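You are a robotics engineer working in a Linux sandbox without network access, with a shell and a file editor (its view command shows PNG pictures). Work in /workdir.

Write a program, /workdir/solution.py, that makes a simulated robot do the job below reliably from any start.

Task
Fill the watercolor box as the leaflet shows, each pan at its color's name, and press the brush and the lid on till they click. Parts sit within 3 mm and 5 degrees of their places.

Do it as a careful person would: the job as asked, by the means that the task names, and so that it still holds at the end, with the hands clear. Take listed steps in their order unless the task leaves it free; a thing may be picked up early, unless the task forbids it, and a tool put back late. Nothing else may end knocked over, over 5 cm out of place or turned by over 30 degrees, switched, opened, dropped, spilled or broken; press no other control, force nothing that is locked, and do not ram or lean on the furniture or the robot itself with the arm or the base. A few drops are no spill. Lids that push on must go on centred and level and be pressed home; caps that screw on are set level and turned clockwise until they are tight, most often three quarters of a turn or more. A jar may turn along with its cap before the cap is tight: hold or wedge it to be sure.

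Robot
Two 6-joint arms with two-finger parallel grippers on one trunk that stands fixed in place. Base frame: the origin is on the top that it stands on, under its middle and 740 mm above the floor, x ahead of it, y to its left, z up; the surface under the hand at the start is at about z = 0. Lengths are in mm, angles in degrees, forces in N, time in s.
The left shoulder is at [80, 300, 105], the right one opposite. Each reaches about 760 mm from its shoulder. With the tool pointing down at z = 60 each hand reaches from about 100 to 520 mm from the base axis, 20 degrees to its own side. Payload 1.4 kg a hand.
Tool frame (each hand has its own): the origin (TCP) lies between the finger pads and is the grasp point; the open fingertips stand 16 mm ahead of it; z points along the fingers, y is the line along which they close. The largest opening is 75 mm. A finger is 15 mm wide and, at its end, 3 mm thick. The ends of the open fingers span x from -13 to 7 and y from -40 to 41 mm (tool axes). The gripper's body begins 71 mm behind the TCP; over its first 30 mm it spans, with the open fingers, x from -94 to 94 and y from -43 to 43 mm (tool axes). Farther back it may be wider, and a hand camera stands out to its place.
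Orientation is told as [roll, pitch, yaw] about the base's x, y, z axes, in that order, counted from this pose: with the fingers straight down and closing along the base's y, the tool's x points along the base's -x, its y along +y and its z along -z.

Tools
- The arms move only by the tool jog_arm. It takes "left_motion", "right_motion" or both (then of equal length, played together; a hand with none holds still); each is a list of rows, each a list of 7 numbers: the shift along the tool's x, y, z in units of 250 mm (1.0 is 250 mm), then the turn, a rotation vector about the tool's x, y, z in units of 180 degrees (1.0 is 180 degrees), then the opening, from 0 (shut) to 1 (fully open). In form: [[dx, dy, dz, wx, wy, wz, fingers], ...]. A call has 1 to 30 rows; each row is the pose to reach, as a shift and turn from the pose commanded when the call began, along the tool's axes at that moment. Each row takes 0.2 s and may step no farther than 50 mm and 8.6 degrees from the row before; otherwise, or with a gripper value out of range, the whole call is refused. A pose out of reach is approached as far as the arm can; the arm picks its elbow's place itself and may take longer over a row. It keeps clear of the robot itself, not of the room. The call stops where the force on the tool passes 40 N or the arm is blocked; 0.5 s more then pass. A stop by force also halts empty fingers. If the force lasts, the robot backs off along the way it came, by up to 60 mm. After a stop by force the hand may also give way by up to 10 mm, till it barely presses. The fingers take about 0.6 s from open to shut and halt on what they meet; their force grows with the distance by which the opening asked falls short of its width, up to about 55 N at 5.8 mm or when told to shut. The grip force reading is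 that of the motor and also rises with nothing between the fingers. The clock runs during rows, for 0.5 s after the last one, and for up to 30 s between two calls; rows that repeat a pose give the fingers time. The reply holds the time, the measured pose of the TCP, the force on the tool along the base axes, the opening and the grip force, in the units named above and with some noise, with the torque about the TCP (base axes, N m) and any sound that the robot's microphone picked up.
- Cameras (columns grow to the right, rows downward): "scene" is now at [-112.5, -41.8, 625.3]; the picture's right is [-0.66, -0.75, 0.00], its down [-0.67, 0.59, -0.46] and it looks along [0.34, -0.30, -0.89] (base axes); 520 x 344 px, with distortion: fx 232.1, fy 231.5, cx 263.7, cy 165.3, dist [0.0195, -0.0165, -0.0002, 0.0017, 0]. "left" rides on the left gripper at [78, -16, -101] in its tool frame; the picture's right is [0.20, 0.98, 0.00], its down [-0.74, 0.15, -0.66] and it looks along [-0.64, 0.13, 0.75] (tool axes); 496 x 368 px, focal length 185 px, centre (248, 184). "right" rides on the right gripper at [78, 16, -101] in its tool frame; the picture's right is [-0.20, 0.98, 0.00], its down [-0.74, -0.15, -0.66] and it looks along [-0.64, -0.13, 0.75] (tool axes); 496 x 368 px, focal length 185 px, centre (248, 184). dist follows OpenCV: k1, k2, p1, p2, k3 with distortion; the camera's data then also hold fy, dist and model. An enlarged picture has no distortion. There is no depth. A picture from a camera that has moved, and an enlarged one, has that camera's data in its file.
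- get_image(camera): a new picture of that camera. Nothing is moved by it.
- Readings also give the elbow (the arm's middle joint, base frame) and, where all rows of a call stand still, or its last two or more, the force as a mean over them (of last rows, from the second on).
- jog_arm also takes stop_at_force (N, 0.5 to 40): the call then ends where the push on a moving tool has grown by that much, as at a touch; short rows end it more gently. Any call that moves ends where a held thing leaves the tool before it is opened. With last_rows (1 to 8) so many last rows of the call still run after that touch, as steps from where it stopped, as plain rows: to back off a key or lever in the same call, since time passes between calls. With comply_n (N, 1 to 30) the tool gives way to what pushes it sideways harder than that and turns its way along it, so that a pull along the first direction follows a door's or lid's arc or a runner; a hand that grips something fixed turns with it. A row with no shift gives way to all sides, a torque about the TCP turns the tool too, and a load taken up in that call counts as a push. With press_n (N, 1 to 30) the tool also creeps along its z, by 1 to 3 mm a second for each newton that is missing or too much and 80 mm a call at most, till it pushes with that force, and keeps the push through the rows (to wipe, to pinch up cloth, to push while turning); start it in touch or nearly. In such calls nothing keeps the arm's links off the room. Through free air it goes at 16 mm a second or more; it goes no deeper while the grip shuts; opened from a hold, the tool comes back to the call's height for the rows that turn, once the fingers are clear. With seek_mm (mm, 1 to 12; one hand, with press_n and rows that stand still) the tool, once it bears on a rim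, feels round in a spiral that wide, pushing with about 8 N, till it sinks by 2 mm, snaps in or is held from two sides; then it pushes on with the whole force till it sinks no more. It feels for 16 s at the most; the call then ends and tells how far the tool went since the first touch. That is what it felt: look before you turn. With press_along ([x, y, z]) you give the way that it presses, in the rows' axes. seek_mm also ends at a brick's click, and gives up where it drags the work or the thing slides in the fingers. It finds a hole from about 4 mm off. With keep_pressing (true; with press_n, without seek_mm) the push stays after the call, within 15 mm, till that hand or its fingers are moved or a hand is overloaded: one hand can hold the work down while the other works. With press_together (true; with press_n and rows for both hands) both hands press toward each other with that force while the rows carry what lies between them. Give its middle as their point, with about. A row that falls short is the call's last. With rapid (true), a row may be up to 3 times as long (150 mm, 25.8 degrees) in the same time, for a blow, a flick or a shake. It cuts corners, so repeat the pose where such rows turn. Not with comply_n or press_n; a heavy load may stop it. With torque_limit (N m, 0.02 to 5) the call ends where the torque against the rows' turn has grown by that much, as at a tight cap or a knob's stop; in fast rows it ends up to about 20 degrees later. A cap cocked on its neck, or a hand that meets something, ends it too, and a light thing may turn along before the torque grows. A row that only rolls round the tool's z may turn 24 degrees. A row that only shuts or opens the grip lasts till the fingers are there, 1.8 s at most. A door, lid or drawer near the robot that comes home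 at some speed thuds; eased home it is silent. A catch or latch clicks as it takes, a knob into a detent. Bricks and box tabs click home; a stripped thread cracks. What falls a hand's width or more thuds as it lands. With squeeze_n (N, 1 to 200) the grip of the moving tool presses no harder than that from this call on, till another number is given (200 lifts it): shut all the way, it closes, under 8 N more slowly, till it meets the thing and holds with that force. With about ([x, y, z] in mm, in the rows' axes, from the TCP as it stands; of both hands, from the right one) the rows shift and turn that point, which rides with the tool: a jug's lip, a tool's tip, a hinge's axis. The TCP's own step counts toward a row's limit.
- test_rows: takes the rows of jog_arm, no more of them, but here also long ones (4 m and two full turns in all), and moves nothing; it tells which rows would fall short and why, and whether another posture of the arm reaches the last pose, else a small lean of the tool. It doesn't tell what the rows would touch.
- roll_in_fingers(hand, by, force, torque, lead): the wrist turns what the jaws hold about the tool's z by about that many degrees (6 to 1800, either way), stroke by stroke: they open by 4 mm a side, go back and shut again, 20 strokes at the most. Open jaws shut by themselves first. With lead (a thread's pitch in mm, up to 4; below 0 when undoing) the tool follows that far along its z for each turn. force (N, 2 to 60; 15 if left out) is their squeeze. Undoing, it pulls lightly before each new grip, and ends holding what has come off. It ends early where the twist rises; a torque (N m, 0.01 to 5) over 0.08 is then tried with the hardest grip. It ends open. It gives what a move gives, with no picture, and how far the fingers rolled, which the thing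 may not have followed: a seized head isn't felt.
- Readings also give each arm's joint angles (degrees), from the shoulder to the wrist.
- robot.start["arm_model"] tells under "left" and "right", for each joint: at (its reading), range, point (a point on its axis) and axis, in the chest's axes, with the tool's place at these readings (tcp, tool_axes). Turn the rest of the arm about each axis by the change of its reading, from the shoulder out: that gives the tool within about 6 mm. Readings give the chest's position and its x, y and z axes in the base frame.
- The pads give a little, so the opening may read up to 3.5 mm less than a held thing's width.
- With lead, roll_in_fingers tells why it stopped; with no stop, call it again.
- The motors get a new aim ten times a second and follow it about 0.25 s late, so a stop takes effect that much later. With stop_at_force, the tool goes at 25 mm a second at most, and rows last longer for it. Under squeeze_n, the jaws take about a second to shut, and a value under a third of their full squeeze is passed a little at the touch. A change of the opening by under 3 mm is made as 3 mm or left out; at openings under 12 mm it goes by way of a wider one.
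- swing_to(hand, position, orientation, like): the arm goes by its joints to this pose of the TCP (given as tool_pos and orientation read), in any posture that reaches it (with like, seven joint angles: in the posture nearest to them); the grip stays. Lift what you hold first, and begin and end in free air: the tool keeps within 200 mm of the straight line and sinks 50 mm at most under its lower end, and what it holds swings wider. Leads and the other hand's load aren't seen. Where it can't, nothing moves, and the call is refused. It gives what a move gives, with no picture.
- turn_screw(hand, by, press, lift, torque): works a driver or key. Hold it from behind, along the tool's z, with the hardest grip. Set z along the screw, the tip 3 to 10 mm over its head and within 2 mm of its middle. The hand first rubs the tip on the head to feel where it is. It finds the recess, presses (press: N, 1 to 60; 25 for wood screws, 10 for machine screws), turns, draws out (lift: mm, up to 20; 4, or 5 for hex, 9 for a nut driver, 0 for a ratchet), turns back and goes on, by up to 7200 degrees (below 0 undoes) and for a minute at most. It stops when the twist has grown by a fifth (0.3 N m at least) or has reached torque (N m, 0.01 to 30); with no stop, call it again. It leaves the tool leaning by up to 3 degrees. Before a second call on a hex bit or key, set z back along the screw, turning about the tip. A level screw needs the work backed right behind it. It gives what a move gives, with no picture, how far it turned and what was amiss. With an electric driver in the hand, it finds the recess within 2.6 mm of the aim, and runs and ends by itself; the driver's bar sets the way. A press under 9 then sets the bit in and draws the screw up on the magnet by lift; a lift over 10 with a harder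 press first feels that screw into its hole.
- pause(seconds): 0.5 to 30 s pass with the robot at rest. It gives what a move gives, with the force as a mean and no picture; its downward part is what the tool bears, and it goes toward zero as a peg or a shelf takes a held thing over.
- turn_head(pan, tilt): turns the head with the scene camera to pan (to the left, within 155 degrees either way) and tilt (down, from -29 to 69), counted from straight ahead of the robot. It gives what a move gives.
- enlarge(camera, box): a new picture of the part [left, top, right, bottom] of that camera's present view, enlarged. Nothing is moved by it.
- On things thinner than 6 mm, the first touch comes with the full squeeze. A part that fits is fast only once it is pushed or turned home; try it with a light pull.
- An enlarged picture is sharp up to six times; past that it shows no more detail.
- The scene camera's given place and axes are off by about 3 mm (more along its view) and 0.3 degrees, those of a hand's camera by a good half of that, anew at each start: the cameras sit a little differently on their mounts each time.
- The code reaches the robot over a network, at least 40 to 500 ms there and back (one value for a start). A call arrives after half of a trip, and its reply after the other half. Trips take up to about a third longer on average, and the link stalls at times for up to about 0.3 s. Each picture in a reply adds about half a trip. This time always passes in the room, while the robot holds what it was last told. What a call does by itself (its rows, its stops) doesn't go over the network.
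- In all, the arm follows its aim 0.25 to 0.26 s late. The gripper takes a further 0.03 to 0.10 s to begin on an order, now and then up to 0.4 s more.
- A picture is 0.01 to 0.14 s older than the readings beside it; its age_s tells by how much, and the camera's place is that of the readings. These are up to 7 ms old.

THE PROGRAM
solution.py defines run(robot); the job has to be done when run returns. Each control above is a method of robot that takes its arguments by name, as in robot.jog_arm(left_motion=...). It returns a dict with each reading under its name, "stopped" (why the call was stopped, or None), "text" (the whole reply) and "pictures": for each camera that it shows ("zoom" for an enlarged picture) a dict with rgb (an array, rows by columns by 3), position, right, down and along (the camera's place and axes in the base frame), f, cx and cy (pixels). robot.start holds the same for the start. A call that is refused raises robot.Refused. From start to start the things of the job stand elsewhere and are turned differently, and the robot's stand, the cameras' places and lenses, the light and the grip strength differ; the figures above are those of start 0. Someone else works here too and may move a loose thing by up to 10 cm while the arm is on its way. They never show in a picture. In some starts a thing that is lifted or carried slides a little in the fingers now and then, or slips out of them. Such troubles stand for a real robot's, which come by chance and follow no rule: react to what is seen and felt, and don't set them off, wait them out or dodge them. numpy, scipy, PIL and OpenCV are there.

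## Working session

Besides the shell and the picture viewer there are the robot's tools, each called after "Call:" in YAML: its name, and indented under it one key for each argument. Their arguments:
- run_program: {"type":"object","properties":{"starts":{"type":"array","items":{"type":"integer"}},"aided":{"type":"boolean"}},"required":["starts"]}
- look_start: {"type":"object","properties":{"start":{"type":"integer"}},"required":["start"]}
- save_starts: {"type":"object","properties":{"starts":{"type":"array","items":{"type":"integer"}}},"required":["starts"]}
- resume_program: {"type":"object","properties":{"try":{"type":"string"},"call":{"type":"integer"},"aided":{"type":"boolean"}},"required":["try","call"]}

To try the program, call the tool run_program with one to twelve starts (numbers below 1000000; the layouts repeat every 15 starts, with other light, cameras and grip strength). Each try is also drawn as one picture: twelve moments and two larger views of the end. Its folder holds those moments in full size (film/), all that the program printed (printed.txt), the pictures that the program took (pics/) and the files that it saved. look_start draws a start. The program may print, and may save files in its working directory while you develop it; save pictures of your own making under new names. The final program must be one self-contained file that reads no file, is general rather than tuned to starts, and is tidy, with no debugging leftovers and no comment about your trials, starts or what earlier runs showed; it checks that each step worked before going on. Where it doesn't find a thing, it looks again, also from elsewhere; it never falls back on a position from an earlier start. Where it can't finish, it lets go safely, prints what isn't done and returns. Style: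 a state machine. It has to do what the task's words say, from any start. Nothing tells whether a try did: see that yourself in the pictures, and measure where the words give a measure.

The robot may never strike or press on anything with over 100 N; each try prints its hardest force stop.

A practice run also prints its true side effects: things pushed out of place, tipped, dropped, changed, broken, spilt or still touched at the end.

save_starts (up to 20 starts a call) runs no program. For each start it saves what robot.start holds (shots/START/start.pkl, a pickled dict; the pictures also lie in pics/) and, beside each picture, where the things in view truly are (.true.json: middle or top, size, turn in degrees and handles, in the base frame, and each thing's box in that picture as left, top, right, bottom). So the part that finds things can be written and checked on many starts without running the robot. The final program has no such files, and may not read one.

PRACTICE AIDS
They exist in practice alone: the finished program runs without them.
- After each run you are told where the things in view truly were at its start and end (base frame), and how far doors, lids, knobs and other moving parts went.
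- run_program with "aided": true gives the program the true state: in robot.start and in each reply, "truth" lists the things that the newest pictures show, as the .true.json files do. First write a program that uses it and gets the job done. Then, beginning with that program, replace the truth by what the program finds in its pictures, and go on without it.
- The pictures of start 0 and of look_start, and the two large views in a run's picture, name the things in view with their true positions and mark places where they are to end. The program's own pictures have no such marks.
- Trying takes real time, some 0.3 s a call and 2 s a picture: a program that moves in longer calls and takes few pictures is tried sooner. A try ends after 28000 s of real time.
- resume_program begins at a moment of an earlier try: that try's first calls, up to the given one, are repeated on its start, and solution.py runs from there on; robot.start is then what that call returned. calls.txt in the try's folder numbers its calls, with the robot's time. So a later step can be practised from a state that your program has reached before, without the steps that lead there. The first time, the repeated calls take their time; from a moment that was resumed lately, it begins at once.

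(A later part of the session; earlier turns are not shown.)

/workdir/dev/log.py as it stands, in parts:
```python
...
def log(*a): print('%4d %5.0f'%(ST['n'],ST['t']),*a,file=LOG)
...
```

Call:
run_program:
  starts: [15,16,17,18,19,20,21,22,23,24,25,26]
  aided: true

```text
start 15: the program ran to its end; ended at 249 s after 139 calls; force stops 0; side effects: none; picture: runs/050_start15/film.png
truly, at the start (base frame, mm): watercolor tray middle [293.0, -309.0, 14.0], turned -90.0 degrees; yellow paint pan middle [185.0, 10.0, 7.0], turned -116.0 degrees; orange paint pan middle [109.0, -27.0, 7.0], turned -58.0 degrees; red paint pan middle [260.0, -6.0, 7.0], turned 47.0 degrees; pink paint pan middle [267.0, 71.0, 7.0], turned 133.0 degrees; purple paint pan middle [109.0, 43.0, 7.0], turned 160.0 degrees; blue paint pan middle [439.0, -116.0, 7.0], turned -81.0 degrees; teal paint pan middle [318.0, -84.0, 7.0], turned -160.0 degrees; green paint pan middle [189.0, -204.0, 7.0], turned 171.0 degrees; brown paint pan middle [224.0, -95.0, 7.0], turned 74.0 degrees; black paint pan middle [372.0, -134.0, 7.0], turned -128.0 degrees; amber vial middle [147.0, -271.0, 15.0], turned 74.0 degrees; steel water cup middle [432.0, -270.0, 14.0], turned -76.0 degrees; square mixing dish middle [419.0, 50.0, 9.0], turned -57.0 degrees; travel brush middle [430.0, -419.0, 17.0], turned -75.0 degrees; clear lid middle [208.0, -689.0, 30.0], turned 37.0 degrees
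truly, at the end (base frame, mm): watercolor tray middle [303.0, -404.0, 14.0], turned -91.0 degrees; yellow paint pan middle [185.0, 10.0, 7.0], turned -116.0 degrees; orange paint pan middle [109.0, -27.0, 7.0], turned -58.0 degrees; red paint pan middle [260.0, -6.0, 7.0], turned 47.0 degrees; pink paint pan middle [267.0, 71.0, 7.0], turned 133.0 degrees; purple paint pan middle [109.0, 43.0, 7.0], turned 160.0 degrees; blue paint pan middle [439.0, -116.0, 7.0], turned -81.0 degrees; teal paint pan middle [318.0, -84.0, 7.0], turned -160.0 degrees; green paint pan middle [189.0, -204.0, 7.0], turned 171.0 degrees; brown paint pan middle [224.0, -95.0, 7.0], turned 74.0 degrees; black paint pan middle [372.0, -134.0, 7.0], turned -128.0 degrees; amber vial middle [397.0, -467.0, 10.0], turned 148.0 degrees; steel water cup middle [432.0, -270.0, 14.0], turned -76.0 degrees; square mixing dish middle [419.0, 50.0, 9.0], turned -57.0 degrees; travel brush middle [430.0, -419.0, 17.0], turned -74.0 degrees; clear lid middle [208.0, -689.0, 30.0], turned 37.0 degrees
vial: the tray does not show
vial: FAULT dropped
vial: it is not where it was
vial: it is not where it was
vial: it is not where it was
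vial: it is not where it was
Not done: orange, pink, yellow, red, purple, teal, brown, blue, green, black, vial, dish, cup, brush, lid
real 521 sim 242

start 16: the program ran to its end; ended at 303 s after 146 calls; force stops 0; side effects: none; picture: runs/050_start16/film.png
truly, at the start (base frame, mm): watercolor tray middle [533.0, 147.0, 14.0], turned -15.0 degrees; yellow paint pan middle [248.0, 9.0, 7.0], turned 32.0 degrees; orange paint pan middle [467.0, -32.0, 7.0], turned 101.0 degrees; red paint pan middle [98.0, 9.0, 7.0], turned 53.0 degrees; pink paint pan middle [295.0, -72.0, 7.0], turned -159.0 degrees; purple paint pan middle [327.0, -157.0, 7.0], turned 27.0 degrees; blue paint pan middle [213.0, 189.0, 7.0], turned 10.0 degrees; teal paint pan middle [263.0, 118.0, 7.0], turned 28.0 degrees; green paint pan middle [298.0, 66.0, 7.0], turned -28.0 degrees; brown paint pan middle [368.0, 61.0, 7.0], turned 154.0 degrees; black paint pan middle [135.0, 199.0, 7.0], turned -26.0 degrees; amber vial middle [526.0, 386.0, 15.0], turned 61.0 degrees; steel water cup middle [292.0, 225.0, 14.0], turned -165.0 degrees; square mixing dish middle [109.0, 130.0, 9.0], turned -3.0 degrees; travel brush middle [385.0, 310.0, 17.0], turned 68.0 degrees; clear lid middle [697.0, 395.0, 30.0], turned 143.0 degrees
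truly, at the end (base frame, mm): watercolor tray middle [533.0, 147.0, 14.0], turned -15.0 degrees; yellow paint pan middle [248.0, 9.0, 7.0], turned 32.0 degrees; orange paint pan middle [467.0, -32.0, 7.0], turned 101.0 degrees; red paint pan middle [98.0, 9.0, 7.0], turned 53.0 degrees; pink paint pan middle [295.0, -72.0, 7.0], turned -159.0 degrees; purple paint pan middle [327.0, -157.0, 7.0], turned 27.0 degrees; blue paint pan middle [213.0, 189.0, 7.0], turned 10.0 degrees; teal paint pan middle [263.0, 118.0, 7.0], turned 28.0 degrees; green paint pan middle [298.0, 66.0, 7.0], turned -28.0 degrees; brown paint pan middle [368.0, 61.0, 7.0], turned 154.0 degrees; black paint pan middle [135.0, 199.0, 7.0], turned -26.0 degrees; amber vial middle [327.0, 144.0, 10.0], turned -135.0 degrees; steel water cup middle [292.0, 225.0, 14.0], turned -165.0 degrees; square mixing dish middle [109.0, 130.0, 9.0], turned -3.0 degrees; travel brush middle [385.0, 310.0, 17.0], turned 68.0 degrees; clear lid middle [697.0, 395.0, 30.0], turned 143.0 degrees
vial: FAULT dropped
Not done: orange, pink, yellow, red, purple, teal, brown, blue, green, black, vial, dish, cup, brush, lid
real 762 sim 301

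start 17: the program ran to its end; ended at 169 s after 111 calls; force stops 0; side effects: none; picture: runs/050_start17/film.png
truly, at the start (base frame, mm): watercolor tray middle [485.0, -132.0, 14.0], turned -109.0 degrees; yellow paint pan middle [235.0, -24.0, 7.0], turned -7.0 degrees; orange paint pan middle [328.0, -46.0, 7.0], turned 171.0 degrees; red paint pan middle [123.0, -8.0, 7.0], turned -13.0 degrees; pink paint pan middle [208.0, 88.0, 7.0], turned 2.0 degrees; purple paint pan middle [89.0, -90.0, 7.0], turned -86.0 degrees; blue paint pan middle [436.0, 77.0, 7.0], turned -9.0 degrees; teal paint pan middle [338.0, 113.0, 7.0], turned -14.0 degrees; green paint pan middle [338.0, 41.0, 7.0], turned -179.0 degrees; brown paint pan middle [282.0, -152.0, 7.0], turned -16.0 degrees; black paint pan middle [183.0, -22.0, 7.0], turned -10.0 degrees; amber vial middle [199.0, 209.0, 15.0], turned -163.0 degrees; steel water cup middle [435.0, 134.0, 14.0], turned 83.0 degrees; square mixing dish middle [250.0, 278.0, 9.0], turned 98.0 degrees; travel brush middle [566.0, 114.0, 17.0], turned 23.0 degrees; clear lid middle [796.0, -121.0, 30.0], turned 50.0 degrees
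truly, at the end (base frame, mm): watercolor tray middle [384.0, -235.0, 14.0], turned -110.0 degrees; yellow paint pan middle [235.0, -24.0, 7.0], turned -7.0 degrees; orange paint pan middle [328.0, -46.0, 7.0], turned 171.0 degrees; red paint pan middle [123.0, -8.0, 7.0], turned -13.0 degrees; pink paint pan middle [208.0, 88.0, 7.0], turned 2.0 degrees; purple paint pan middle [89.0, -90.0, 7.0], turned -86.0 degrees; blue paint pan middle [436.0, 77.0, 7.0], turned -9.0 degrees; teal paint pan middle [338.0, 113.0, 7.0], turned -14.0 degrees; green paint pan middle [338.0, 41.0, 7.0], turned -179.0 degrees; brown paint pan middle [282.0, -152.0, 7.0], turned -16.0 degrees; black paint pan middle [183.0, -22.0, 7.0], turned -10.0 degrees; amber vial middle [399.0, -297.0, 23.0], turned 145.0 degrees; steel water cup middle [435.0, 134.0, 14.0], turned 83.0 degrees; square mixing dish middle [250.0, 278.0, 9.0], turned 98.0 degrees; travel brush middle [566.0, 114.0, 17.0], turned 23.0 degrees; clear lid middle [796.0, -121.0, 30.0], turned 50.0 degrees
vial: FAULT dropped
vial: FAULT dropped
Not done: orange, pink, yellow, red, purple, teal, brown, blue, green, black, dish, cup, brush, lid
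real 364 sim 169

start 18: the program ran to its end; ended at 397 s after 212 calls; force stops 0; side effects: none; picture: runs/050_start18/film.png
truly, at the start (base frame, mm): watercolor tray middle [239.0, -251.0, 14.0], turned -84.0 degrees; yellow paint pan middle [277.0, 25.0, 7.0], turned -158.0 degrees; orange paint pan middle [199.0, -62.0, 7.0], turned 176.0 degrees; red paint pan middle [385.0, 115.0, 7.0], turned 82.0 degrees; pink paint pan middle [109.0, 100.0, 7.0], turned -164.0 degrees; purple paint pan middle [171.0, 134.0, 7.0], turned -14.0 degrees; blue paint pan middle [435.0, -63.0, 7.0], turned -100.0 degrees; teal paint pan middle [336.0, -9.0, 7.0], turned -88.0 degrees; green paint pan middle [267.0, -58.0, 7.0], turned -100.0 degrees; brown paint pan middle [38.0, -114.0, 7.0], turned 83.0 degrees; black paint pan middle [420.0, 2.0, 7.0], turned 151.0 degrees; amber vial middle [92.0, -52.0, 15.0], turned -75.0 degrees; steel water cup middle [414.0, -133.0, 14.0], turned 164.0 degrees; square mixing dish middle [483.0, 35.0, 9.0], turned 108.0 degrees; travel brush middle [404.0, -401.0, 17.0], turned -84.0 degrees; clear lid middle [253.0, -592.0, 30.0], turned 90.0 degrees
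truly, at the end (base frame, mm): watercolor tray middle [239.0, -251.0, 14.0], turned -84.0 degrees; yellow paint pan middle [277.0, 25.0, 7.0], turned -158.0 degrees; orange paint pan middle [199.0, -62.0, 7.0], turned 176.0 degrees; red paint pan middle [385.0, 115.0, 7.0], turned 82.0 degrees; pink paint pan middle [109.0, 100.0, 7.0], turned -164.0 degrees; purple paint pan middle [171.0, 134.0, 7.0], turned -14.0 degrees; blue paint pan middle [435.0, -63.0, 7.0], turned -100.0 degrees; teal paint pan middle [336.0, -9.0, 7.0], turned -88.0 degrees; green paint pan middle [267.0, -58.0, 7.0], turned -100.0 degrees; brown paint pan middle [38.0, -114.0, 7.0], turned 83.0 degrees; black paint pan middle [420.0, 2.0, 7.0], turned 151.0 degrees; amber vial middle [280.0, -300.0, 23.0], turned 16.0 degrees; steel water cup middle [414.0, -133.0, 14.0], turned 164.0 degrees; square mixing dish middle [483.0, 35.0, 9.0], turned 108.0 degrees; travel brush middle [404.0, -401.0, 17.0], turned -84.0 degrees; clear lid middle [253.0, -592.0, 30.0], turned 90.0 degrees
vial: FAULT dropped
vial: it is not where it was
vial: it is not where it was
vial: FAULT dropped
vial: it is not where it was
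Not done: orange, pink, yellow, red, purple, teal, brown, blue, green, black, dish, cup, brush, lid
real 810 sim 396

start 19: the program ran to its end; ended at 348 s after 144 calls; force stops 0; side effects: none; picture: runs/050_start19/film.png
truly, at the start (base frame, mm): watercolor tray middle [503.0, -43.0, 14.0], turned 3.0 degrees; yellow paint pan middle [261.0, 21.0, 7.0], turned 17.0 degrees; orange paint pan middle [255.0, -67.0, 7.0], turned -18.0 degrees; red paint pan middle [92.0, 121.0, 7.0], turned -107.0 degrees; pink paint pan middle [166.0, 50.0, 7.0], turned 99.0 degrees; purple paint pan middle [213.0, -175.0, 7.0], turned 117.0 degrees; blue paint pan middle [377.0, 112.0, 7.0], turned -41.0 degrees; teal paint pan middle [298.0, 92.0, 7.0], turned 89.0 degrees; green paint pan middle [321.0, -53.0, 7.0], turned -34.0 degrees; brown paint pan middle [334.0, -215.0, 7.0], turned -112.0 degrees; black paint pan middle [316.0, 41.0, 7.0], turned -18.0 degrees; amber vial middle [285.0, 137.0, 15.0], turned 15.0 degrees; steel water cup middle [420.0, -163.0, 14.0], turned -75.0 degrees; square mixing dish middle [105.0, -48.0, 9.0], turned 77.0 degrees; travel brush middle [605.0, 118.0, 17.0], turned -29.0 degrees; clear lid middle [785.0, -20.0, 30.0], turned 83.0 degrees
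truly, at the end (base frame, mm): watercolor tray middle [503.0, -43.0, 14.0], turned 3.0 degrees; yellow paint pan middle [261.0, 21.0, 7.0], turned 17.0 degrees; orange paint pan middle [255.0, -67.0, 7.0], turned -18.0 degrees; red paint pan middle [92.0, 121.0, 7.0], turned -107.0 degrees; pink paint pan middle [166.0, 50.0, 7.0], turned 99.0 degrees; purple paint pan middle [213.0, -175.0, 7.0], turned 117.0 degrees; blue paint pan middle [377.0, 112.0, 7.0], turned -41.0 degrees; teal paint pan middle [298.0, 92.0, 7.0], turned 89.0 degrees; green paint pan middle [321.0, -53.0, 7.0], turned -34.0 degrees; brown paint pan middle [334.0, -215.0, 7.0], turned -112.0 degrees; black paint pan middle [316.0, 41.0, 7.0], turned -18.0 degrees; amber vial middle [329.0, 142.0, 10.0], turned -135.0 degrees; steel water cup middle [420.0, -163.0, 14.0], turned -75.0 degrees; square mixing dish middle [105.0, -48.0, 9.0], turned 77.0 degrees; travel brush middle [605.0, 118.0, 17.0], turned -29.0 degrees; clear lid middle [785.0, -20.0, 30.0], turned 83.0 degrees
vial: FAULT dropped
Not done: orange, pink, yellow, red, purple, teal, brown, blue, green, black, vial, dish, cup, brush, lid
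real 752 sim 342

start 20: the program ran to its end; ended at 413 s after 240 calls; force stops 0; side effects: none; picture: runs/050_start20/film.png
truly, at the start (base frame, mm): watercolor tray middle [211.0, 64.0, 14.0], turned -158.0 degrees; yellow paint pan middle [339.0, 223.0, 7.0], turned -7.0 degrees; orange paint pan middle [218.0, 371.0, 7.0], turned 156.0 degrees; red paint pan middle [308.0, 387.0, 7.0], turned 105.0 degrees; pink paint pan middle [261.0, 457.0, 7.0], turned 29.0 degrees; blue paint pan middle [316.0, 323.0, 7.0], turned -86.0 degrees; teal paint pan middle [423.0, 301.0, 7.0], turned 67.0 degrees; green paint pan middle [270.0, 261.0, 7.0], turned -51.0 degrees; brown paint pan middle [127.0, 225.0, 7.0], turned -71.0 degrees; black paint pan middle [413.0, 368.0, 7.0], turned -86.0 degrees; amber vial middle [468.0, 375.0, 15.0], turned 102.0 degrees; steel water cup middle [377.0, 487.0, 14.0], turned 119.0 degrees; square mixing dish middle [437.0, 168.0, 9.0], turned -157.0 degrees; travel brush middle [449.0, 35.0, 17.0], turned -92.0 degrees; clear lid middle [255.0, -251.0, 30.0], turned 86.0 degrees; wine can middle [510.0, -475.0, 48.0], turned 90.0 degrees
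truly, at the end (base frame, mm): watercolor tray middle [211.0, 64.0, 14.0], turned -158.0 degrees; yellow paint pan middle [339.0, 223.0, 7.0], turned -7.0 degrees; orange paint pan middle [218.0, 371.0, 7.0], turned 156.0 degrees; red paint pan middle [308.0, 387.0, 7.0], turned 105.0 degrees; pink paint pan middle [261.0, 457.0, 7.0], turned 29.0 degrees; blue paint pan middle [316.0, 323.0, 7.0], turned -86.0 degrees; teal paint pan middle [424.0, 301.0, 7.0], turned 67.0 degrees; green paint pan middle [270.0, 261.0, 7.0], turned -51.0 degrees; brown paint pan middle [127.0, 225.0, 7.0], turned -71.0 degrees; black paint pan middle [413.0, 368.0, 7.0], turned -86.0 degrees; amber vial middle [175.0, 11.0, 23.0], turned 159.0 degrees; steel water cup middle [377.0, 487.0, 14.0], turned 119.0 degrees; square mixing dish middle [437.0, 168.0, 9.0], turned -157.0 degrees; travel brush middle [449.0, 35.0, 17.0], turned -92.0 degrees; clear lid middle [255.0, -251.0, 30.0], turned 86.0 degrees; wine can middle [510.0, -475.0, 48.0], turned 90.0 degrees
vial: FAULT dropped
vial: it is not where it was
vial: FAULT dropped
vial: it does not sit in its place
Not done: orange, pink, yellow, red, purple, teal, brown, blue, green, black, dish, cup, brush, lid
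real 803 sim 413

start 21: the program ran to its end; ended at 264 s after 155 calls; force stops 0; side effects: none; picture: runs/050_start21/film.png
truly, at the start (base frame, mm): watercolor tray middle [508.0, -145.0, 14.0], turned 74.0 degrees; yellow paint pan middle [254.0, 7.0, 7.0], turned -137.0 degrees; orange paint pan middle [243.0, -83.0, 7.0], turned -20.0 degrees; red paint pan middle [167.0, 90.0, 7.0], turned 95.0 degrees; pink paint pan middle [92.0, 24.0, 7.0], turned 81.0 degrees; purple paint pan middle [242.0, -137.0, 7.0], turned 76.0 degrees; blue paint pan middle [343.0, 133.0, 7.0], turned -59.0 degrees; teal paint pan middle [340.0, 66.0, 7.0], turned -6.0 degrees; green paint pan middle [346.0, -34.0, 7.0], turned -20.0 degrees; brown paint pan middle [317.0, -138.0, 7.0], turned -63.0 degrees; black paint pan middle [193.0, 17.0, 7.0], turned 10.0 degrees; amber vial middle [182.0, -144.0, 15.0], turned -66.0 degrees; steel water cup middle [409.0, 110.0, 14.0], turned -33.0 degrees; square mixing dish middle [239.0, 149.0, 9.0], turned 10.0 degrees; travel brush middle [534.0, 63.0, 17.0], turned 1.0 degrees; clear lid middle [785.0, -134.0, 30.0], turned -142.0 degrees
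truly, at the end (base frame, mm): watercolor tray middle [445.0, -166.0, 14.0], turned 71.0 degrees; yellow paint pan middle [254.0, 7.0, 7.0], turned -137.0 degrees; orange paint pan middle [242.0, -83.0, 7.0], turned -20.0 degrees; red paint pan middle [167.0, 90.0, 7.0], turned 95.0 degrees; pink paint pan middle [92.0, 24.0, 7.0], turned 81.0 degrees; purple paint pan middle [238.0, -134.0, 7.0], turned 73.0 degrees; blue paint pan middle [343.0, 133.0, 7.0], turned -59.0 degrees; teal paint pan middle [340.0, 66.0, 7.0], turned -6.0 degrees; green paint pan middle [346.0, -34.0, 7.0], turned -20.0 degrees; brown paint pan middle [317.0, -138.0, 7.0], turned -64.0 degrees; black paint pan middle [193.0, 17.0, 7.0], turned 10.0 degrees; amber vial middle [266.0, -152.0, 15.0], turned 125.0 degrees; steel water cup middle [409.0, 110.0, 14.0], turned -33.0 degrees; square mixing dish middle [239.0, 149.0, 9.0], turned 10.0 degrees; travel brush middle [534.0, 63.0, 17.0], turned 1.0 degrees; clear lid middle [785.0, -134.0, 30.0], turned -142.0 degrees
vial: FAULT dropped
vial: FAULT dropped
vial: the tray was moved while an arm learned from it
vial: it is not where it was
vial: it is not where it was
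vial: it is not where it was
vial: it is not where it was
vial: it is not where it was
Not done: orange, pink, yellow, red, purple, teal, brown, blue, green, black, vial, dish, cup, brush, lid
real 568 sim 264

start 22: the program ran to its end; ended at 306 s after 178 calls; force stops 0; side effects: none; picture: runs/050_start22/film.png
truly, at the start (base frame, mm): watercolor tray middle [523.0, -121.0, 14.0], turned 143.0 degrees; yellow paint pan middle [376.0, 64.0, 7.0], turned 63.0 degrees; orange paint pan middle [234.0, -151.0, 7.0], turned -157.0 degrees; red paint pan middle [167.0, 48.0, 7.0], turned -19.0 degrees; pink paint pan middle [103.0, -20.0, 7.0], turned -11.0 degrees; purple paint pan middle [179.0, -262.0, 7.0], turned -75.0 degrees; blue paint pan middle [347.0, 121.0, 7.0], turned 167.0 degrees; teal paint pan middle [219.0, 57.0, 7.0], turned -28.0 degrees; green paint pan middle [313.0, 46.0, 7.0], turned -6.0 degrees; brown paint pan middle [341.0, -29.0, 7.0], turned 95.0 degrees; black paint pan middle [208.0, -20.0, 7.0], turned -34.0 degrees; amber vial middle [273.0, -14.0, 15.0], turned -178.0 degrees; steel water cup middle [464.0, 87.0, 14.0], turned 91.0 degrees; square mixing dish middle [267.0, 239.0, 9.0], turned -10.0 degrees; travel brush middle [576.0, 102.0, 17.0], turned -30.0 degrees; clear lid middle [776.0, 21.0, 30.0], turned 86.0 degrees
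truly, at the end (base frame, mm): watercolor tray middle [391.0, -235.0, 14.0], turned 145.0 degrees; yellow paint pan middle [376.0, 64.0, 7.0], turned 63.0 degrees; orange paint pan middle [234.0, -151.0, 7.0], turned -157.0 degrees; red paint pan middle [167.0, 48.0, 7.0], turned -19.0 degrees; pink paint pan middle [103.0, -20.0, 7.0], turned -11.0 degrees; purple paint pan middle [179.0, -262.0, 7.0], turned -75.0 degrees; blue paint pan middle [347.0, 121.0, 7.0], turned 167.0 degrees; teal paint pan middle [219.0, 57.0, 7.0], turned -28.0 degrees; green paint pan middle [313.0, 46.0, 7.0], turned -6.0 degrees; brown paint pan middle [341.0, -29.0, 7.0], turned 95.0 degrees; black paint pan middle [208.0, -20.0, 7.0], turned -34.0 degrees; amber vial middle [328.0, -233.0, 23.0], turned -175.0 degrees; steel water cup middle [464.0, 87.0, 14.0], turned 91.0 degrees; square mixing dish middle [267.0, 239.0, 9.0], turned -10.0 degrees; travel brush middle [576.0, 102.0, 17.0], turned -30.0 degrees; clear lid middle [776.0, 21.0, 30.0], turned 86.0 degrees
vial: FAULT dropped
vial: FAULT dropped
vial: it is not where it was
Not done: orange, pink, yellow, red, purple, teal, brown, blue, green, black, dish, cup, brush, lid
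real 633 sim 306

start 23: the program ran to its end; ended at 253 s after 184 calls; force stops 0; side effects: none; picture: runs/050_start23/film.png
truly, at the start (base frame, mm): watercolor tray middle [284.0, -302.0, 14.0], turned -91.0 degrees; yellow paint pan middle [282.0, -38.0, 7.0], turned -173.0 degrees; orange paint pan middle [116.0, -61.0, 7.0], turned -113.0 degrees; red paint pan middle [384.0, 5.0, 7.0], turned 74.0 degrees; pink paint pan middle [342.0, 120.0, 7.0], turned 10.0 degrees; purple paint pan middle [227.0, 53.0, 7.0], turned -161.0 degrees; blue paint pan middle [444.0, -85.0, 7.0], turned -96.0 degrees; teal paint pan middle [374.0, -101.0, 7.0], turned -77.0 degrees; green paint pan middle [279.0, -131.0, 7.0], turned -105.0 degrees; brown paint pan middle [112.0, -154.0, 7.0], turned 110.0 degrees; black paint pan middle [400.0, -162.0, 7.0], turned -107.0 degrees; amber vial middle [326.0, -489.0, 15.0], turned 83.0 degrees; steel water cup middle [458.0, 15.0, 14.0], turned -119.0 degrees; square mixing dish middle [133.0, -243.0, 9.0], turned -96.0 degrees; travel brush middle [444.0, -300.0, 17.0], turned -91.0 degrees; clear lid middle [286.0, -628.0, 30.0], turned -6.0 degrees
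truly, at the end (base frame, mm): watercolor tray middle [284.0, -302.0, 14.0], turned -91.0 degrees; yellow paint pan middle [282.0, -38.0, 7.0], turned -173.0 degrees; orange paint pan middle [116.0, -61.0, 7.0], turned -113.0 degrees; red paint pan middle [384.0, 5.0, 7.0], turned 74.0 degrees; pink paint pan middle [342.0, 120.0, 7.0], turned 10.0 degrees; purple paint pan middle [227.0, 53.0, 7.0], turned -161.0 degrees; blue paint pan middle [444.0, -85.0, 7.0], turned -96.0 degrees; teal paint pan middle [374.0, -101.0, 7.0], turned -77.0 degrees; green paint pan middle [279.0, -131.0, 7.0], turned -105.0 degrees; brown paint pan middle [112.0, -154.0, 7.0], turned 110.0 degrees; black paint pan middle [400.0, -162.0, 7.0], turned -107.0 degrees; amber vial middle [313.0, -355.0, 23.0], turned 19.0 degrees; steel water cup middle [458.0, 15.0, 14.0], turned -119.0 degrees; square mixing dish middle [133.0, -243.0, 9.0], turned -96.0 degrees; travel brush middle [444.0, -300.0, 17.0], turned -91.0 degrees; clear lid middle [286.0, -628.0, 30.0], turned -6.0 degrees
vial: FAULT dropped
vial: FAULT dropped
vial: it is not where it was
vial: it is not where it was
vial: it is not where it was
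vial: it is not where it was
vial: it is not where it was
vial: it is not where it was
Not done: orange, pink, yellow, red, purple, teal, brown, blue, green, black, vial, dish, cup, brush, lid
real 568 sim 253

start 24: the program ran to its end; ended at 116 s after 71 calls; force stops 0; side effects: none; picture: runs/050_start24/film.png
truly, at the start (base frame, mm): watercolor tray middle [210.0, -241.0, 14.0], turned -88.0 degrees; yellow paint pan middle [244.0, 15.0, 7.0], turned -124.0 degrees; orange paint pan middle [169.0, 24.0, 7.0], turned -56.0 degrees; red paint pan middle [435.0, 24.0, 7.0], turned -122.0 degrees; pink paint pan middle [249.0, 74.0, 7.0], turned -44.0 degrees; purple paint pan middle [145.0, 89.0, 7.0], turned -150.0 degrees; blue paint pan middle [283.0, -70.0, 7.0], turned -2.0 degrees; teal paint pan middle [351.0, -123.0, 7.0], turned 132.0 degrees; green paint pan middle [215.0, -53.0, 7.0], turned 173.0 degrees; brown paint pan middle [79.0, -165.0, 7.0], turned -25.0 degrees; black paint pan middle [332.0, -41.0, 7.0], turned -67.0 degrees; amber vial middle [353.0, -325.0, 15.0], turned 171.0 degrees; steel water cup middle [43.0, -94.0, 14.0], turned 170.0 degrees; square mixing dish middle [251.0, 169.0, 9.0], turned -1.0 degrees; travel brush middle [398.0, -221.0, 17.0], turned -87.0 degrees; clear lid middle [309.0, -590.0, 30.0], turned 179.0 degrees
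truly, at the end (base frame, mm): watercolor tray middle [210.0, -241.0, 14.0], turned -88.0 degrees; yellow paint pan middle [244.0, 15.0, 7.0], turned -124.0 degrees; orange paint pan middle [169.0, 24.0, 7.0], turned -56.0 degrees; red paint pan middle [435.0, 24.0, 7.0], turned -122.0 degrees; pink paint pan middle [249.0, 74.0, 7.0], turned -44.0 degrees; purple paint pan middle [145.0, 89.0, 7.0], turned -150.0 degrees; blue paint pan middle [283.0, -70.0, 7.0], turned -2.0 degrees; teal paint pan middle [351.0, -123.0, 7.0], turned 132.0 degrees; green paint pan middle [215.0, -53.0, 7.0], turned 173.0 degrees; brown paint pan middle [79.0, -165.0, 7.0], turned -25.0 degrees; black paint pan middle [332.0, -41.0, 7.0], turned -67.0 degrees; amber vial middle [246.0, -302.0, 29.0], turned 180.0 degrees; steel water cup middle [43.0, -94.0, 14.0], turned 170.0 degrees; square mixing dish middle [251.0, 169.0, 9.0], turned -1.0 degrees; travel brush middle [398.0, -221.0, 17.0], turned -87.0 degrees; clear lid middle [309.0, -590.0, 30.0], turned 179.0 degrees
vial: FAULT dropped
vial: FAULT dropped
Not done: orange, pink, yellow, red, purple, teal, brown, blue, green, black, vial, dish, cup, brush, lid
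real 278 sim 114

start 25: the program ran to its end; ended at 389 s after 244 calls; force stops 0; side effects: none; picture: runs/050_start25/film.png
truly, at the start (base frame, mm): watercolor tray middle [457.0, -87.0, 14.0], turned -108.0 degrees; yellow paint pan middle [191.0, -163.0, 7.0], turned -118.0 degrees; orange paint pan middle [185.0, -268.0, 7.0], turned 166.0 degrees; red paint pan middle [67.0, 121.0, 7.0], turned 161.0 degrees; pink paint pan middle [79.0, -27.0, 7.0], turned -107.0 degrees; purple paint pan middle [53.0, -152.0, 7.0], turned -33.0 degrees; blue paint pan middle [301.0, 85.0, 7.0], turned -42.0 degrees; teal paint pan middle [243.0, 144.0, 7.0], turned 31.0 degrees; green paint pan middle [207.0, -6.0, 7.0], turned -3.0 degrees; brown paint pan middle [279.0, -102.0, 7.0], turned -76.0 degrees; black paint pan middle [122.0, 114.0, 7.0], turned -152.0 degrees; amber vial middle [358.0, 113.0, 15.0], turned -35.0 degrees; steel water cup middle [271.0, -18.0, 14.0], turned -121.0 degrees; square mixing dish middle [197.0, 232.0, 9.0], turned 154.0 degrees; clear lid middle [752.0, 42.0, 30.0], turned 7.0 degrees; leaflet middle [588.0, 252.0, 143.0], turned 10.0 degrees
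truly, at the end (base frame, mm): watercolor tray middle [389.0, -174.0, 14.0], turned -108.0 degrees; yellow paint pan middle [191.0, -163.0, 7.0], turned -118.0 degrees; orange paint pan middle [185.0, -268.0, 7.0], turned 166.0 degrees; red paint pan middle [67.0, 121.0, 7.0], turned 161.0 degrees; pink paint pan middle [79.0, -27.0, 7.0], turned -107.0 degrees; purple paint pan middle [53.0, -152.0, 7.0], turned -33.0 degrees; blue paint pan middle [301.0, 85.0, 7.0], turned -42.0 degrees; teal paint pan middle [243.0, 144.0, 7.0], turned 31.0 degrees; green paint pan middle [207.0, -6.0, 7.0], turned -3.0 degrees; brown paint pan middle [279.0, -102.0, 7.0], turned -76.0 degrees; black paint pan middle [122.0, 114.0, 7.0], turned -152.0 degrees; amber vial middle [406.0, -235.0, 23.0], turned -105.0 degrees; steel water cup middle [271.0, -18.0, 14.0], turned -121.0 degrees; square mixing dish middle [197.0, 232.0, 9.0], turned 154.0 degrees; travel brush middle [495.0, 129.0, 17.0], turned 5.0 degrees; clear lid middle [752.0, 42.0, 30.0], turned 7.0 degrees
vial: FAULT dropped
vial: FAULT dropped
Not done: orange, pink, yellow, red, purple, teal, brown, blue, green, black, dish, cup, brush, lid
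real 794 sim 389

start 26: the program ran to its end; ended at 183 s after 101 calls; force stops 0; side effects: none; picture: runs/050_start26/film.png
truly, at the start (base frame, mm): watercolor tray middle [256.0, -292.0, 14.0], turned -86.0 degrees; yellow paint pan middle [227.0, -57.0, 7.0], turned 153.0 degrees; orange paint pan middle [82.0, -42.0, 7.0], turned 38.0 degrees; red paint pan middle [400.0, 115.0, 7.0], turned -55.0 degrees; pink paint pan middle [256.0, 31.0, 7.0], turned 140.0 degrees; purple paint pan middle [129.0, 75.0, 7.0], turned 88.0 degrees; blue paint pan middle [439.0, -167.0, 7.0], turned -82.0 degrees; teal paint pan middle [377.0, -110.0, 7.0], turned -92.0 degrees; green paint pan middle [315.0, -97.0, 7.0], turned 73.0 degrees; brown paint pan middle [87.0, -144.0, 7.0], turned 121.0 degrees; black paint pan middle [491.0, -84.0, 7.0], turned -80.0 degrees; amber vial middle [173.0, -460.0, 15.0], turned 103.0 degrees; steel water cup middle [390.0, -296.0, 14.0], turned -65.0 degrees; square mixing dish middle [434.0, -13.0, 9.0], turned 170.0 degrees; travel brush middle [399.0, -409.0, 17.0], turned -62.0 degrees; clear lid middle [161.0, -663.0, 30.0], turned -24.0 degrees
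truly, at the end (base frame, mm): watercolor tray middle [257.0, -292.0, 14.0], turned -86.0 degrees; yellow paint pan middle [227.0, -57.0, 7.0], turned 153.0 degrees; orange paint pan middle [82.0, -42.0, 7.0], turned 38.0 degrees; red paint pan middle [400.0, 115.0, 7.0], turned -55.0 degrees; pink paint pan middle [256.0, 31.0, 7.0], turned 140.0 degrees; purple paint pan middle [129.0, 75.0, 7.0], turned 88.0 degrees; blue paint pan middle [439.0, -167.0, 7.0], turned -82.0 degrees; teal paint pan middle [377.0, -110.0, 7.0], turned -92.0 degrees; green paint pan middle [315.0, -97.0, 7.0], turned 73.0 degrees; brown paint pan middle [87.0, -144.0, 7.0], turned 121.0 degrees; black paint pan middle [491.0, -84.0, 7.0], turned -80.0 degrees; amber vial middle [296.0, -342.0, 23.0], turned -50.0 degrees; steel water cup middle [390.0, -296.0, 14.0], turned -65.0 degrees; square mixing dish middle [434.0, -13.0, 9.0], turned 170.0 degrees; travel brush middle [399.0, -409.0, 17.0], turned -62.0 degrees; clear lid middle [161.0, -663.0, 30.0], turned -24.0 degrees
vial: FAULT dropped
vial: FAULT dropped
Not done: orange, pink, yellow, red, purple, teal, brown, blue, green, black, dish, cup, brush, lid
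real 375 sim 183
```

```bash
cd /workdir; cat > dev/lg.sh <<'EOF'
#!/bin/bash
# lg.sh RUN : log from the first fault on, shortened
sed -n '/FAULT drop/,$p' /workdir/runs/$1/log.txt | grep -v "  tray \|CHOOSE\|  go \|RECOVER\|PREPARE\|  offset\|  load\|  bare\|   astray\|FIND\|GRASP\|CARRY\|RETRIEVE\|RELEASE" | sed 's/ z \[.*//; s/ \+/ /g; s/\.0\b//g' | cut -c1-170 | head -${2:-30}
EOF
chmod +x dev/lg.sh; for s in 15 16 19 21 23 24; do echo == $s; dev/lg.sh 050_start$s 28; done
```

```text
== 15
 52 99 FAULT drop (338,-416,114.8|-83)
 53 101 heard: thud
 55 105 !! vial: FAULT dropped
 58 108 see_astray False mid [ 333.3 -460.6 28.8] tilt 0 true [397, -467, 10] yaw 148 tilt 90
 68 115 search vial:97
 68 115 INSPECT (430,-376,10|148) true [397, -467, 10] yaw 148 tilt 90
 70 128 see False 0.32/1.00/2 (430,-376,10|148) (430,-376,10|148) true [397, -467, 10] yaw 148 tilt 90
 71 128 see False 0.31/1.00/4 (430,-376,10|148) (430,-376,10|148) true [397, -467, 10] yaw 148 tilt 90
 72 128 see_astray False mid [ 417.2 -367.9 10. ] tilt 90 true [397, -467, 10] yaw 148 tilt 90
 73 128 search vial:?
 73 128 !! vial: it is not where it was
 83 137 search vial:517
 83 137 INSPECT (107,-40,10|111) true [397, -467, 10] yaw 148 tilt 90
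 85 151 see False 0.51/1.00/2 (107,-40,10|111) (107,-40,10|111) true [397, -467, 10] yaw 148 tilt 90
 86 151 see False 0.46/1.00/4 (107,-40,10|111) (107,-40,10|111) true [397, -467, 10] yaw 148 tilt 90
 87 151 see_astray False mid [101.2 -25.5 10. ] tilt 90 true [397, -467, 10] yaw 148 tilt 90
 88 151 search vial:597
 88 151 !! vial: it is not where it was
 88 151 INSPECT (91,45,10|-23) true [397, -467, 10] yaw 148 tilt 90
 110 190 search tray:5
 110 190 taught left 2 1.8 [-0.7 1.8 0.2 0.2 -0.4 -0. 0.1 0.4 0.8 -0.9 4.8 0. 0. 0.1 0. ]
 112 203 see False 0.35/1.00/2 (91,45,10|-23) (91,45,10|-23) true [397, -467, 10] yaw 148 tilt 90
 113 203 see False 0.30/1.00/4 (91,45,10|-23) (91,45,10|-23) true [397, -467, 10] yaw 148 tilt 90
 114 203 see_astray False mid [105.1 39.5 10. ] tilt 90 true [397, -467, 10] yaw 148 tilt 90
 115 203 search vial:529
 115 203 !! vial: it is not where it was
 115 203 INSPECT (195,22,10|-119) true [397, -467, 10] yaw 148 tilt 90
 117 209 see False 0.51/1.00/2 (195,22,10|-119) (195,22,10|-119) true [397, -467, 10] yaw 148 tilt 90
== 16
 37 84 FAULT drop (532,318,43.5|-113)
 40 89 !! vial: FAULT dropped
 42 90 see_astray False mid [543.7 194.1 28.8] tilt 0 true [541, 309, 10] yaw -10 tilt 90
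 52 97 search vial:12
 52 97 INSPECT (536,320,10|-101) true [541, 309, 10] yaw -10 tilt 90
 54 106 see True 0.91/1.00/2 (536,320,10|-101) (536,323,10|-99) true [541, 309, 10] yaw -10 tilt 90
 54 106 plan left cost 38.3 seat vial w 20 lean 55 tip [-3.7 0. 9.4] spot (331,129,10|135) 
 54 106 REACH vial left
 56 126 see True 0.95/1.00/2 (536,323,10|-99) (537,322,9.8|-100) true [541, 309, 10] yaw -10 tilt 90
 66 139 SET_DOWN vial left
 70 144 see True 0.97/1.00/2 (331,129,10|135) (330,129,10|135) true [326, 142, 10] yaw -135 tilt 90
 70 144 plan left cost 37.3 seat vial w 20 lean 75 tip [-4.3 0. 10.8] spot (171,9,10|135) 
 70 144 REACH vial left
 72 165 see True 0.97/1.00/2 (330,129,10|135) (329,129,9.8|135) true [326, 142, 10] yaw -135 tilt 90
 81 174 SET_DOWN vial left
 85 178 see True 0.97/1.00/2 (171,9,10|135) (171,10,10|135) true [166, 24, 10] yaw -135 tilt 90
 85 178 plan left cost 37 seat vial w 20 lean 75 tip [-4.3 0. 10.8] spot (331,129,10|135) 
 85 178 REACH vial left
 87 199 see True 0.96/1.00/2 (171,10,10|135) (172,10,9.9|135) true [166, 24, 10] yaw -135 tilt 90
 96 209 SET_DOWN vial left
 100 213 see True 0.98/1.00/2 (331,129,10|135) (332,129,9.9|135) true [328, 142, 10] yaw -135 tilt 90
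 100 213 plan left cost 37.3 seat vial w 20 lean 75 tip [-4.3 0. 10.8] spot (171,9,10|135) 
 100 213 REACH vial left
 102 232 see True 0.97/1.00/2 (332,129,9.9|135) (332,129,9.8|135) true [328, 142, 10] yaw -135 tilt 90
 111 242 SET_DOWN vial left
 115 245 see True 0.95/1.00/2 (171,9,10|135) (171,10,9.9|135) true [166, 24, 10] yaw -135 tilt 90
 115 245 plan left cost 37 seat vial w 20 lean 75 tip [-4.3 0. 10.8] spot (331,129,10|135) 
 115 245 REACH vial left
== 19
 36 101 FAULT drop (455,34,83.4|-37)
 39 107 !! vial: FAULT dropped
 42 110 see_astray False mid [535.8 4.7 28.8] tilt 0 true [455, 145, 10] yaw 4 tilt 90
 52 116 search vial:17
 52 116 INSPECT (445,158,10|-84) true [455, 145, 10] yaw 4 tilt 90
 54 130 see True 0.89/1.00/2 (445,158,10|-84) (446,159,9.8|-88) true [455, 145, 10] yaw 4 tilt 90
 54 130 plan left cost 38.9 seat vial w 30 lean 90 tip [ 0. 3. 15.] spot (331,129,10|135) 
 54 130 REACH vial left
 56 149 see True 0.84/1.00/2 (446,159,9.8|-88) (446,159,9.6|-86) true [455, 145, 10] yaw 4 tilt 90
 65 165 SET_DOWN vial left
 69 170 see True 0.90/1.00/2 (331,129,10|135) (331,132,10.1|135) true [330, 141, 10] yaw -135 tilt 90
 69 170 plan left cost 37.8 seat vial w 20 lean 90 tip [-4.5 0. 12. ] spot (240,65,10|90) 
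 69 170 REACH vial left
 71 192 see True 0.93/1.00/2 (331,132,10.1|135) (331,131,9.8|135) true [330, 141, 10] yaw -135 tilt 90
 80 205 SET_DOWN vial left
 84 210 see True 0.97/1.00/2 (240,65,10|90) (244,66,10|90) true [254, 81, 10] yaw 180 tilt 90
 84 210 plan left cost 37.3 seat vial w 20 lean 90 tip [-4.5 0. 12. ] spot (331,129,10|135) 
 84 210 REACH vial left
 86 229 see True 0.95/1.00/2 (244,66,10|90) (244,67,9.9|90) true [254, 81, 10] yaw 180 tilt 90
 95 242 SET_DOWN vial left
 99 247 see True 0.94/1.00/2 (331,129,10|135) (330,130,9.8|135) true [329, 141, 10] yaw -135 tilt 90
 99 247 plan left cost 37.8 seat vial w 20 lean 90 tip [-4.5 0. 12. ] spot (255,80,10|180) 
 99 247 REACH vial left
 101 271 see True 0.95/1.00/2 (330,130,9.8|135) (330,130,9.5|135) true [329, 141, 10] yaw -135 tilt 90
 110 284 SET_DOWN vial left
 114 289 see True 0.93/1.00/2 (255,80,10|180) (254,79,10.5|180) true [249, 81, 10] yaw -90 tilt 90
 114 289 plan left cost 37.2 seat vial w 20 lean 75 tip [-4.3 0. 10.8] spot (331,129,10|135) 
 114 289 REACH vial left
== 21
 47 86 FAULT drop (291,-130,68|70)
 50 91 !! vial: FAULT dropped
 52 92 see_astray False mid [ 341.6 -137.4 15. ] tilt 0 true [276, -39, 10] yaw 24 tilt 90
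 62 97 search vial:17
 62 97 INSPECT (264,-27,10|-76) true [276, -39, 10] yaw 24 tilt 90
 64 106 see True 0.92/1.00/2 (264,-27,10|-76) (259,-27,10|-66) true [276, -39, 10] yaw 24 tilt 90
 64 106 plan right cost 29.2 seat vial w 20 lean 45 tip [-3.2 0. 8.8] spot (300,-200,0|0) 
 64 106 REACH vial right
 66 120 see True 0.93/1.00/2 (259,-27,10|-66) (259,-27,10|-66) true [276, -39, 10] yaw 24 tilt 90
 75 131 SET_DOWN vial right
 79 135 see True 0.75/1.00/2 (300,-200,0|0) (301,-195,1.2|0) true [313, -193, 15] yaw 77 tilt 0
 79 135 plan right cost 1 seat vial w 20 lean 0 tip [0. 0. 8.] spot None 
 79 135 REACH vial right
 82 142 see True 0.96/1.00/2 (301,-195,1.2|0) (302,-195,0.4|0) true [313, -193, 15] yaw 77 tilt 0
 88 151 FAULT drop (348,-173,54.3|-32)
 91 156 !! vial: FAULT dropped
 93 157 see_astray False mid [ 381.4 -162. 28.8] tilt 0 true [266, -152, 15] yaw 125 tilt 61
 103 162 search vial:250
 103 162 INSPECT (95,30,10|-103) true [266, -152, 15] yaw 125 tilt 61
 121 188 search tray:10
 121 188 !! vial: the tray was moved while an arm learned from it
 121 188 plan right cost 39.3 seat vial w 30 lean 90 tip [ 0. 3. 15.] spot (375,-320,10|180) 
 121 188 REACH vial right
 123 216 see False 0.52/1.00/2 (95,30,10|-103) (95,30,10|-103) true [266, -152, 15] yaw 125 tilt 61
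 124 216 see False 0.53/1.00/4 (95,30,10|-103) (95,30,10|-103) true [266, -152, 15] yaw 125 tilt 61
 125 216 see_astray False mid [91.2 15.4 10. ] tilt 90 true [266, -152, 15] yaw 125 tilt 61
 126 216 search vial:263
 126 216 !! vial: it is not where it was
== 23
 40 62 FAULT drop (317,-347,39.4|0)
 43 67 !! vial: FAULT dropped
 46 69 see_astray True mid [ 320.4 -352.2 24. ] tilt 64 true [324, -356, 23] yaw -103 tilt 65
 46 69 plan right cost 20.3 seat vial w 20 lean 45 tip [3.2 0. 8.8] spot (300,-480,0|0) 
 46 69 REACH vial right
 47 82 see False - (307,-350,17.3|-6) (307,-350,17.3|-6) true [324, -356, 23] yaw -103 tilt 65
 47 82 see False - (307,-350,17.3|-6) (307,-350,17.3|-6) true [324, -356, 23] yaw -103 tilt 65
 48 82 see_astray True mid [ 319.2 -352.1 26.1] tilt 63 true [324, -356, 23] yaw -103 tilt 65
 57 94 SET_DOWN vial right
 61 98 see True 0.90/1.00/2 (300,-480,0|0) (302,-482,-0|0) true [305, -487, 15] yaw -133 tilt 0
 61 98 plan right cost 1 seat vial w 20 lean 0 tip [0. 0. 8.] spot None 
 61 98 REACH vial right
 63 103 see True 0.96/1.00/2 (302,-482,-0|0) (301,-482,-0.1|0) true [305, -487, 15] yaw -133 tilt 0
 73 116 FAULT drop (322,-351,39|0)
 76 121 !! vial: FAULT dropped
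 79 123 see_astray False mid [ 322.1 -351. 28.8] tilt 0 true [313, -355, 23] yaw 19 tilt 65
 89 127 search vial:413
 89 127 INSPECT (227,49,10|112) true [313, -355, 23] yaw 19 tilt 65
 96 146 taught left 3 1.5 [-8.1 1.6 -0.9 0.3 0. -0.3 -0.3 0.6 -1.5 -0.5 1.1 -0. 0. -0.1 0.3]
 98 149 see True 0.61/1.00/2 (227,49,10|112) (222,57,12.2|110) true [313, -355, 23] yaw 19 tilt 65
 98 149 plan left cost 28.7 seat vial w 20 lean 45 tip [-3.2 0. 8.8] spot (160,60,0|0) 
 98 149 REACH vial left
 100 162 see False 0.26/1.00/2 (222,57,12.2|110) (222,57,12.2|110) true [313, -355, 23] yaw 19 tilt 65
 101 162 see False 0.34/1.00/4 (222,57,12.2|110) (222,57,12.2|110) true [313, -355, 23] yaw 19 tilt 65
 102 162 see_astray False mid [217.1 71.1 12.2] tilt 90 true [313, -355, 23] yaw 19 tilt 65
 103 162 search vial:370
 103 162 !! vial: it is not where it was
 104 168 INSPECT (102,-51,10|20) true [313, -355, 23] yaw 19 tilt 65
== 24
 36 62 FAULT drop (277,-288,46.9|-41)
 39 68 !! vial: FAULT dropped
 42 70 see_astray True mid [ 262.8 -289.5 29.1] tilt 1 true [268, -290, 29] yaw -113 tilt 0
 42 70 plan right cost 1 seat vial w 20 lean 0 tip [0. 0. 8.] spot None 
 42 70 REACH vial right
 43 78 see False - (263,-290,14.1|-16) (263,-290,14.1|-16) true [268, -290, 29] yaw -113 tilt 0
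 43 78 see False - (263,-290,14.1|-16) (263,-290,14.1|-16) true [268, -290, 29] yaw -113 tilt 0
 44 78 see_astray True mid [ 262.4 -288.7 28.9] tilt 1 true [268, -290, 29] yaw -113 tilt 0
 50 87 FAULT drop (240,-301,50.7|38)
 53 92 !! vial: FAULT dropped
 56 95 see_astray True mid [ 240.6 -302.4 32.4] tilt 156 true [246, -302, 29] yaw 180 tilt 0
 56 95 SHOVE vial right
 56 95 stroke plan_to_shove [66. -0.3 0. ] right c0 at [ -0. -15. 36.1] lean 0 q [-1. 24. 93. 65. -0. 95.] 
 71 114 leaflet (470,-259,1.6|-93) 0.67 tilt 1 
 71 114 FINISH vial right
 71 114 !! Not done: orange, pink, yellow, red, purple, teal, brown, blue, green, black, vial, dish, cup, brush, lid
```

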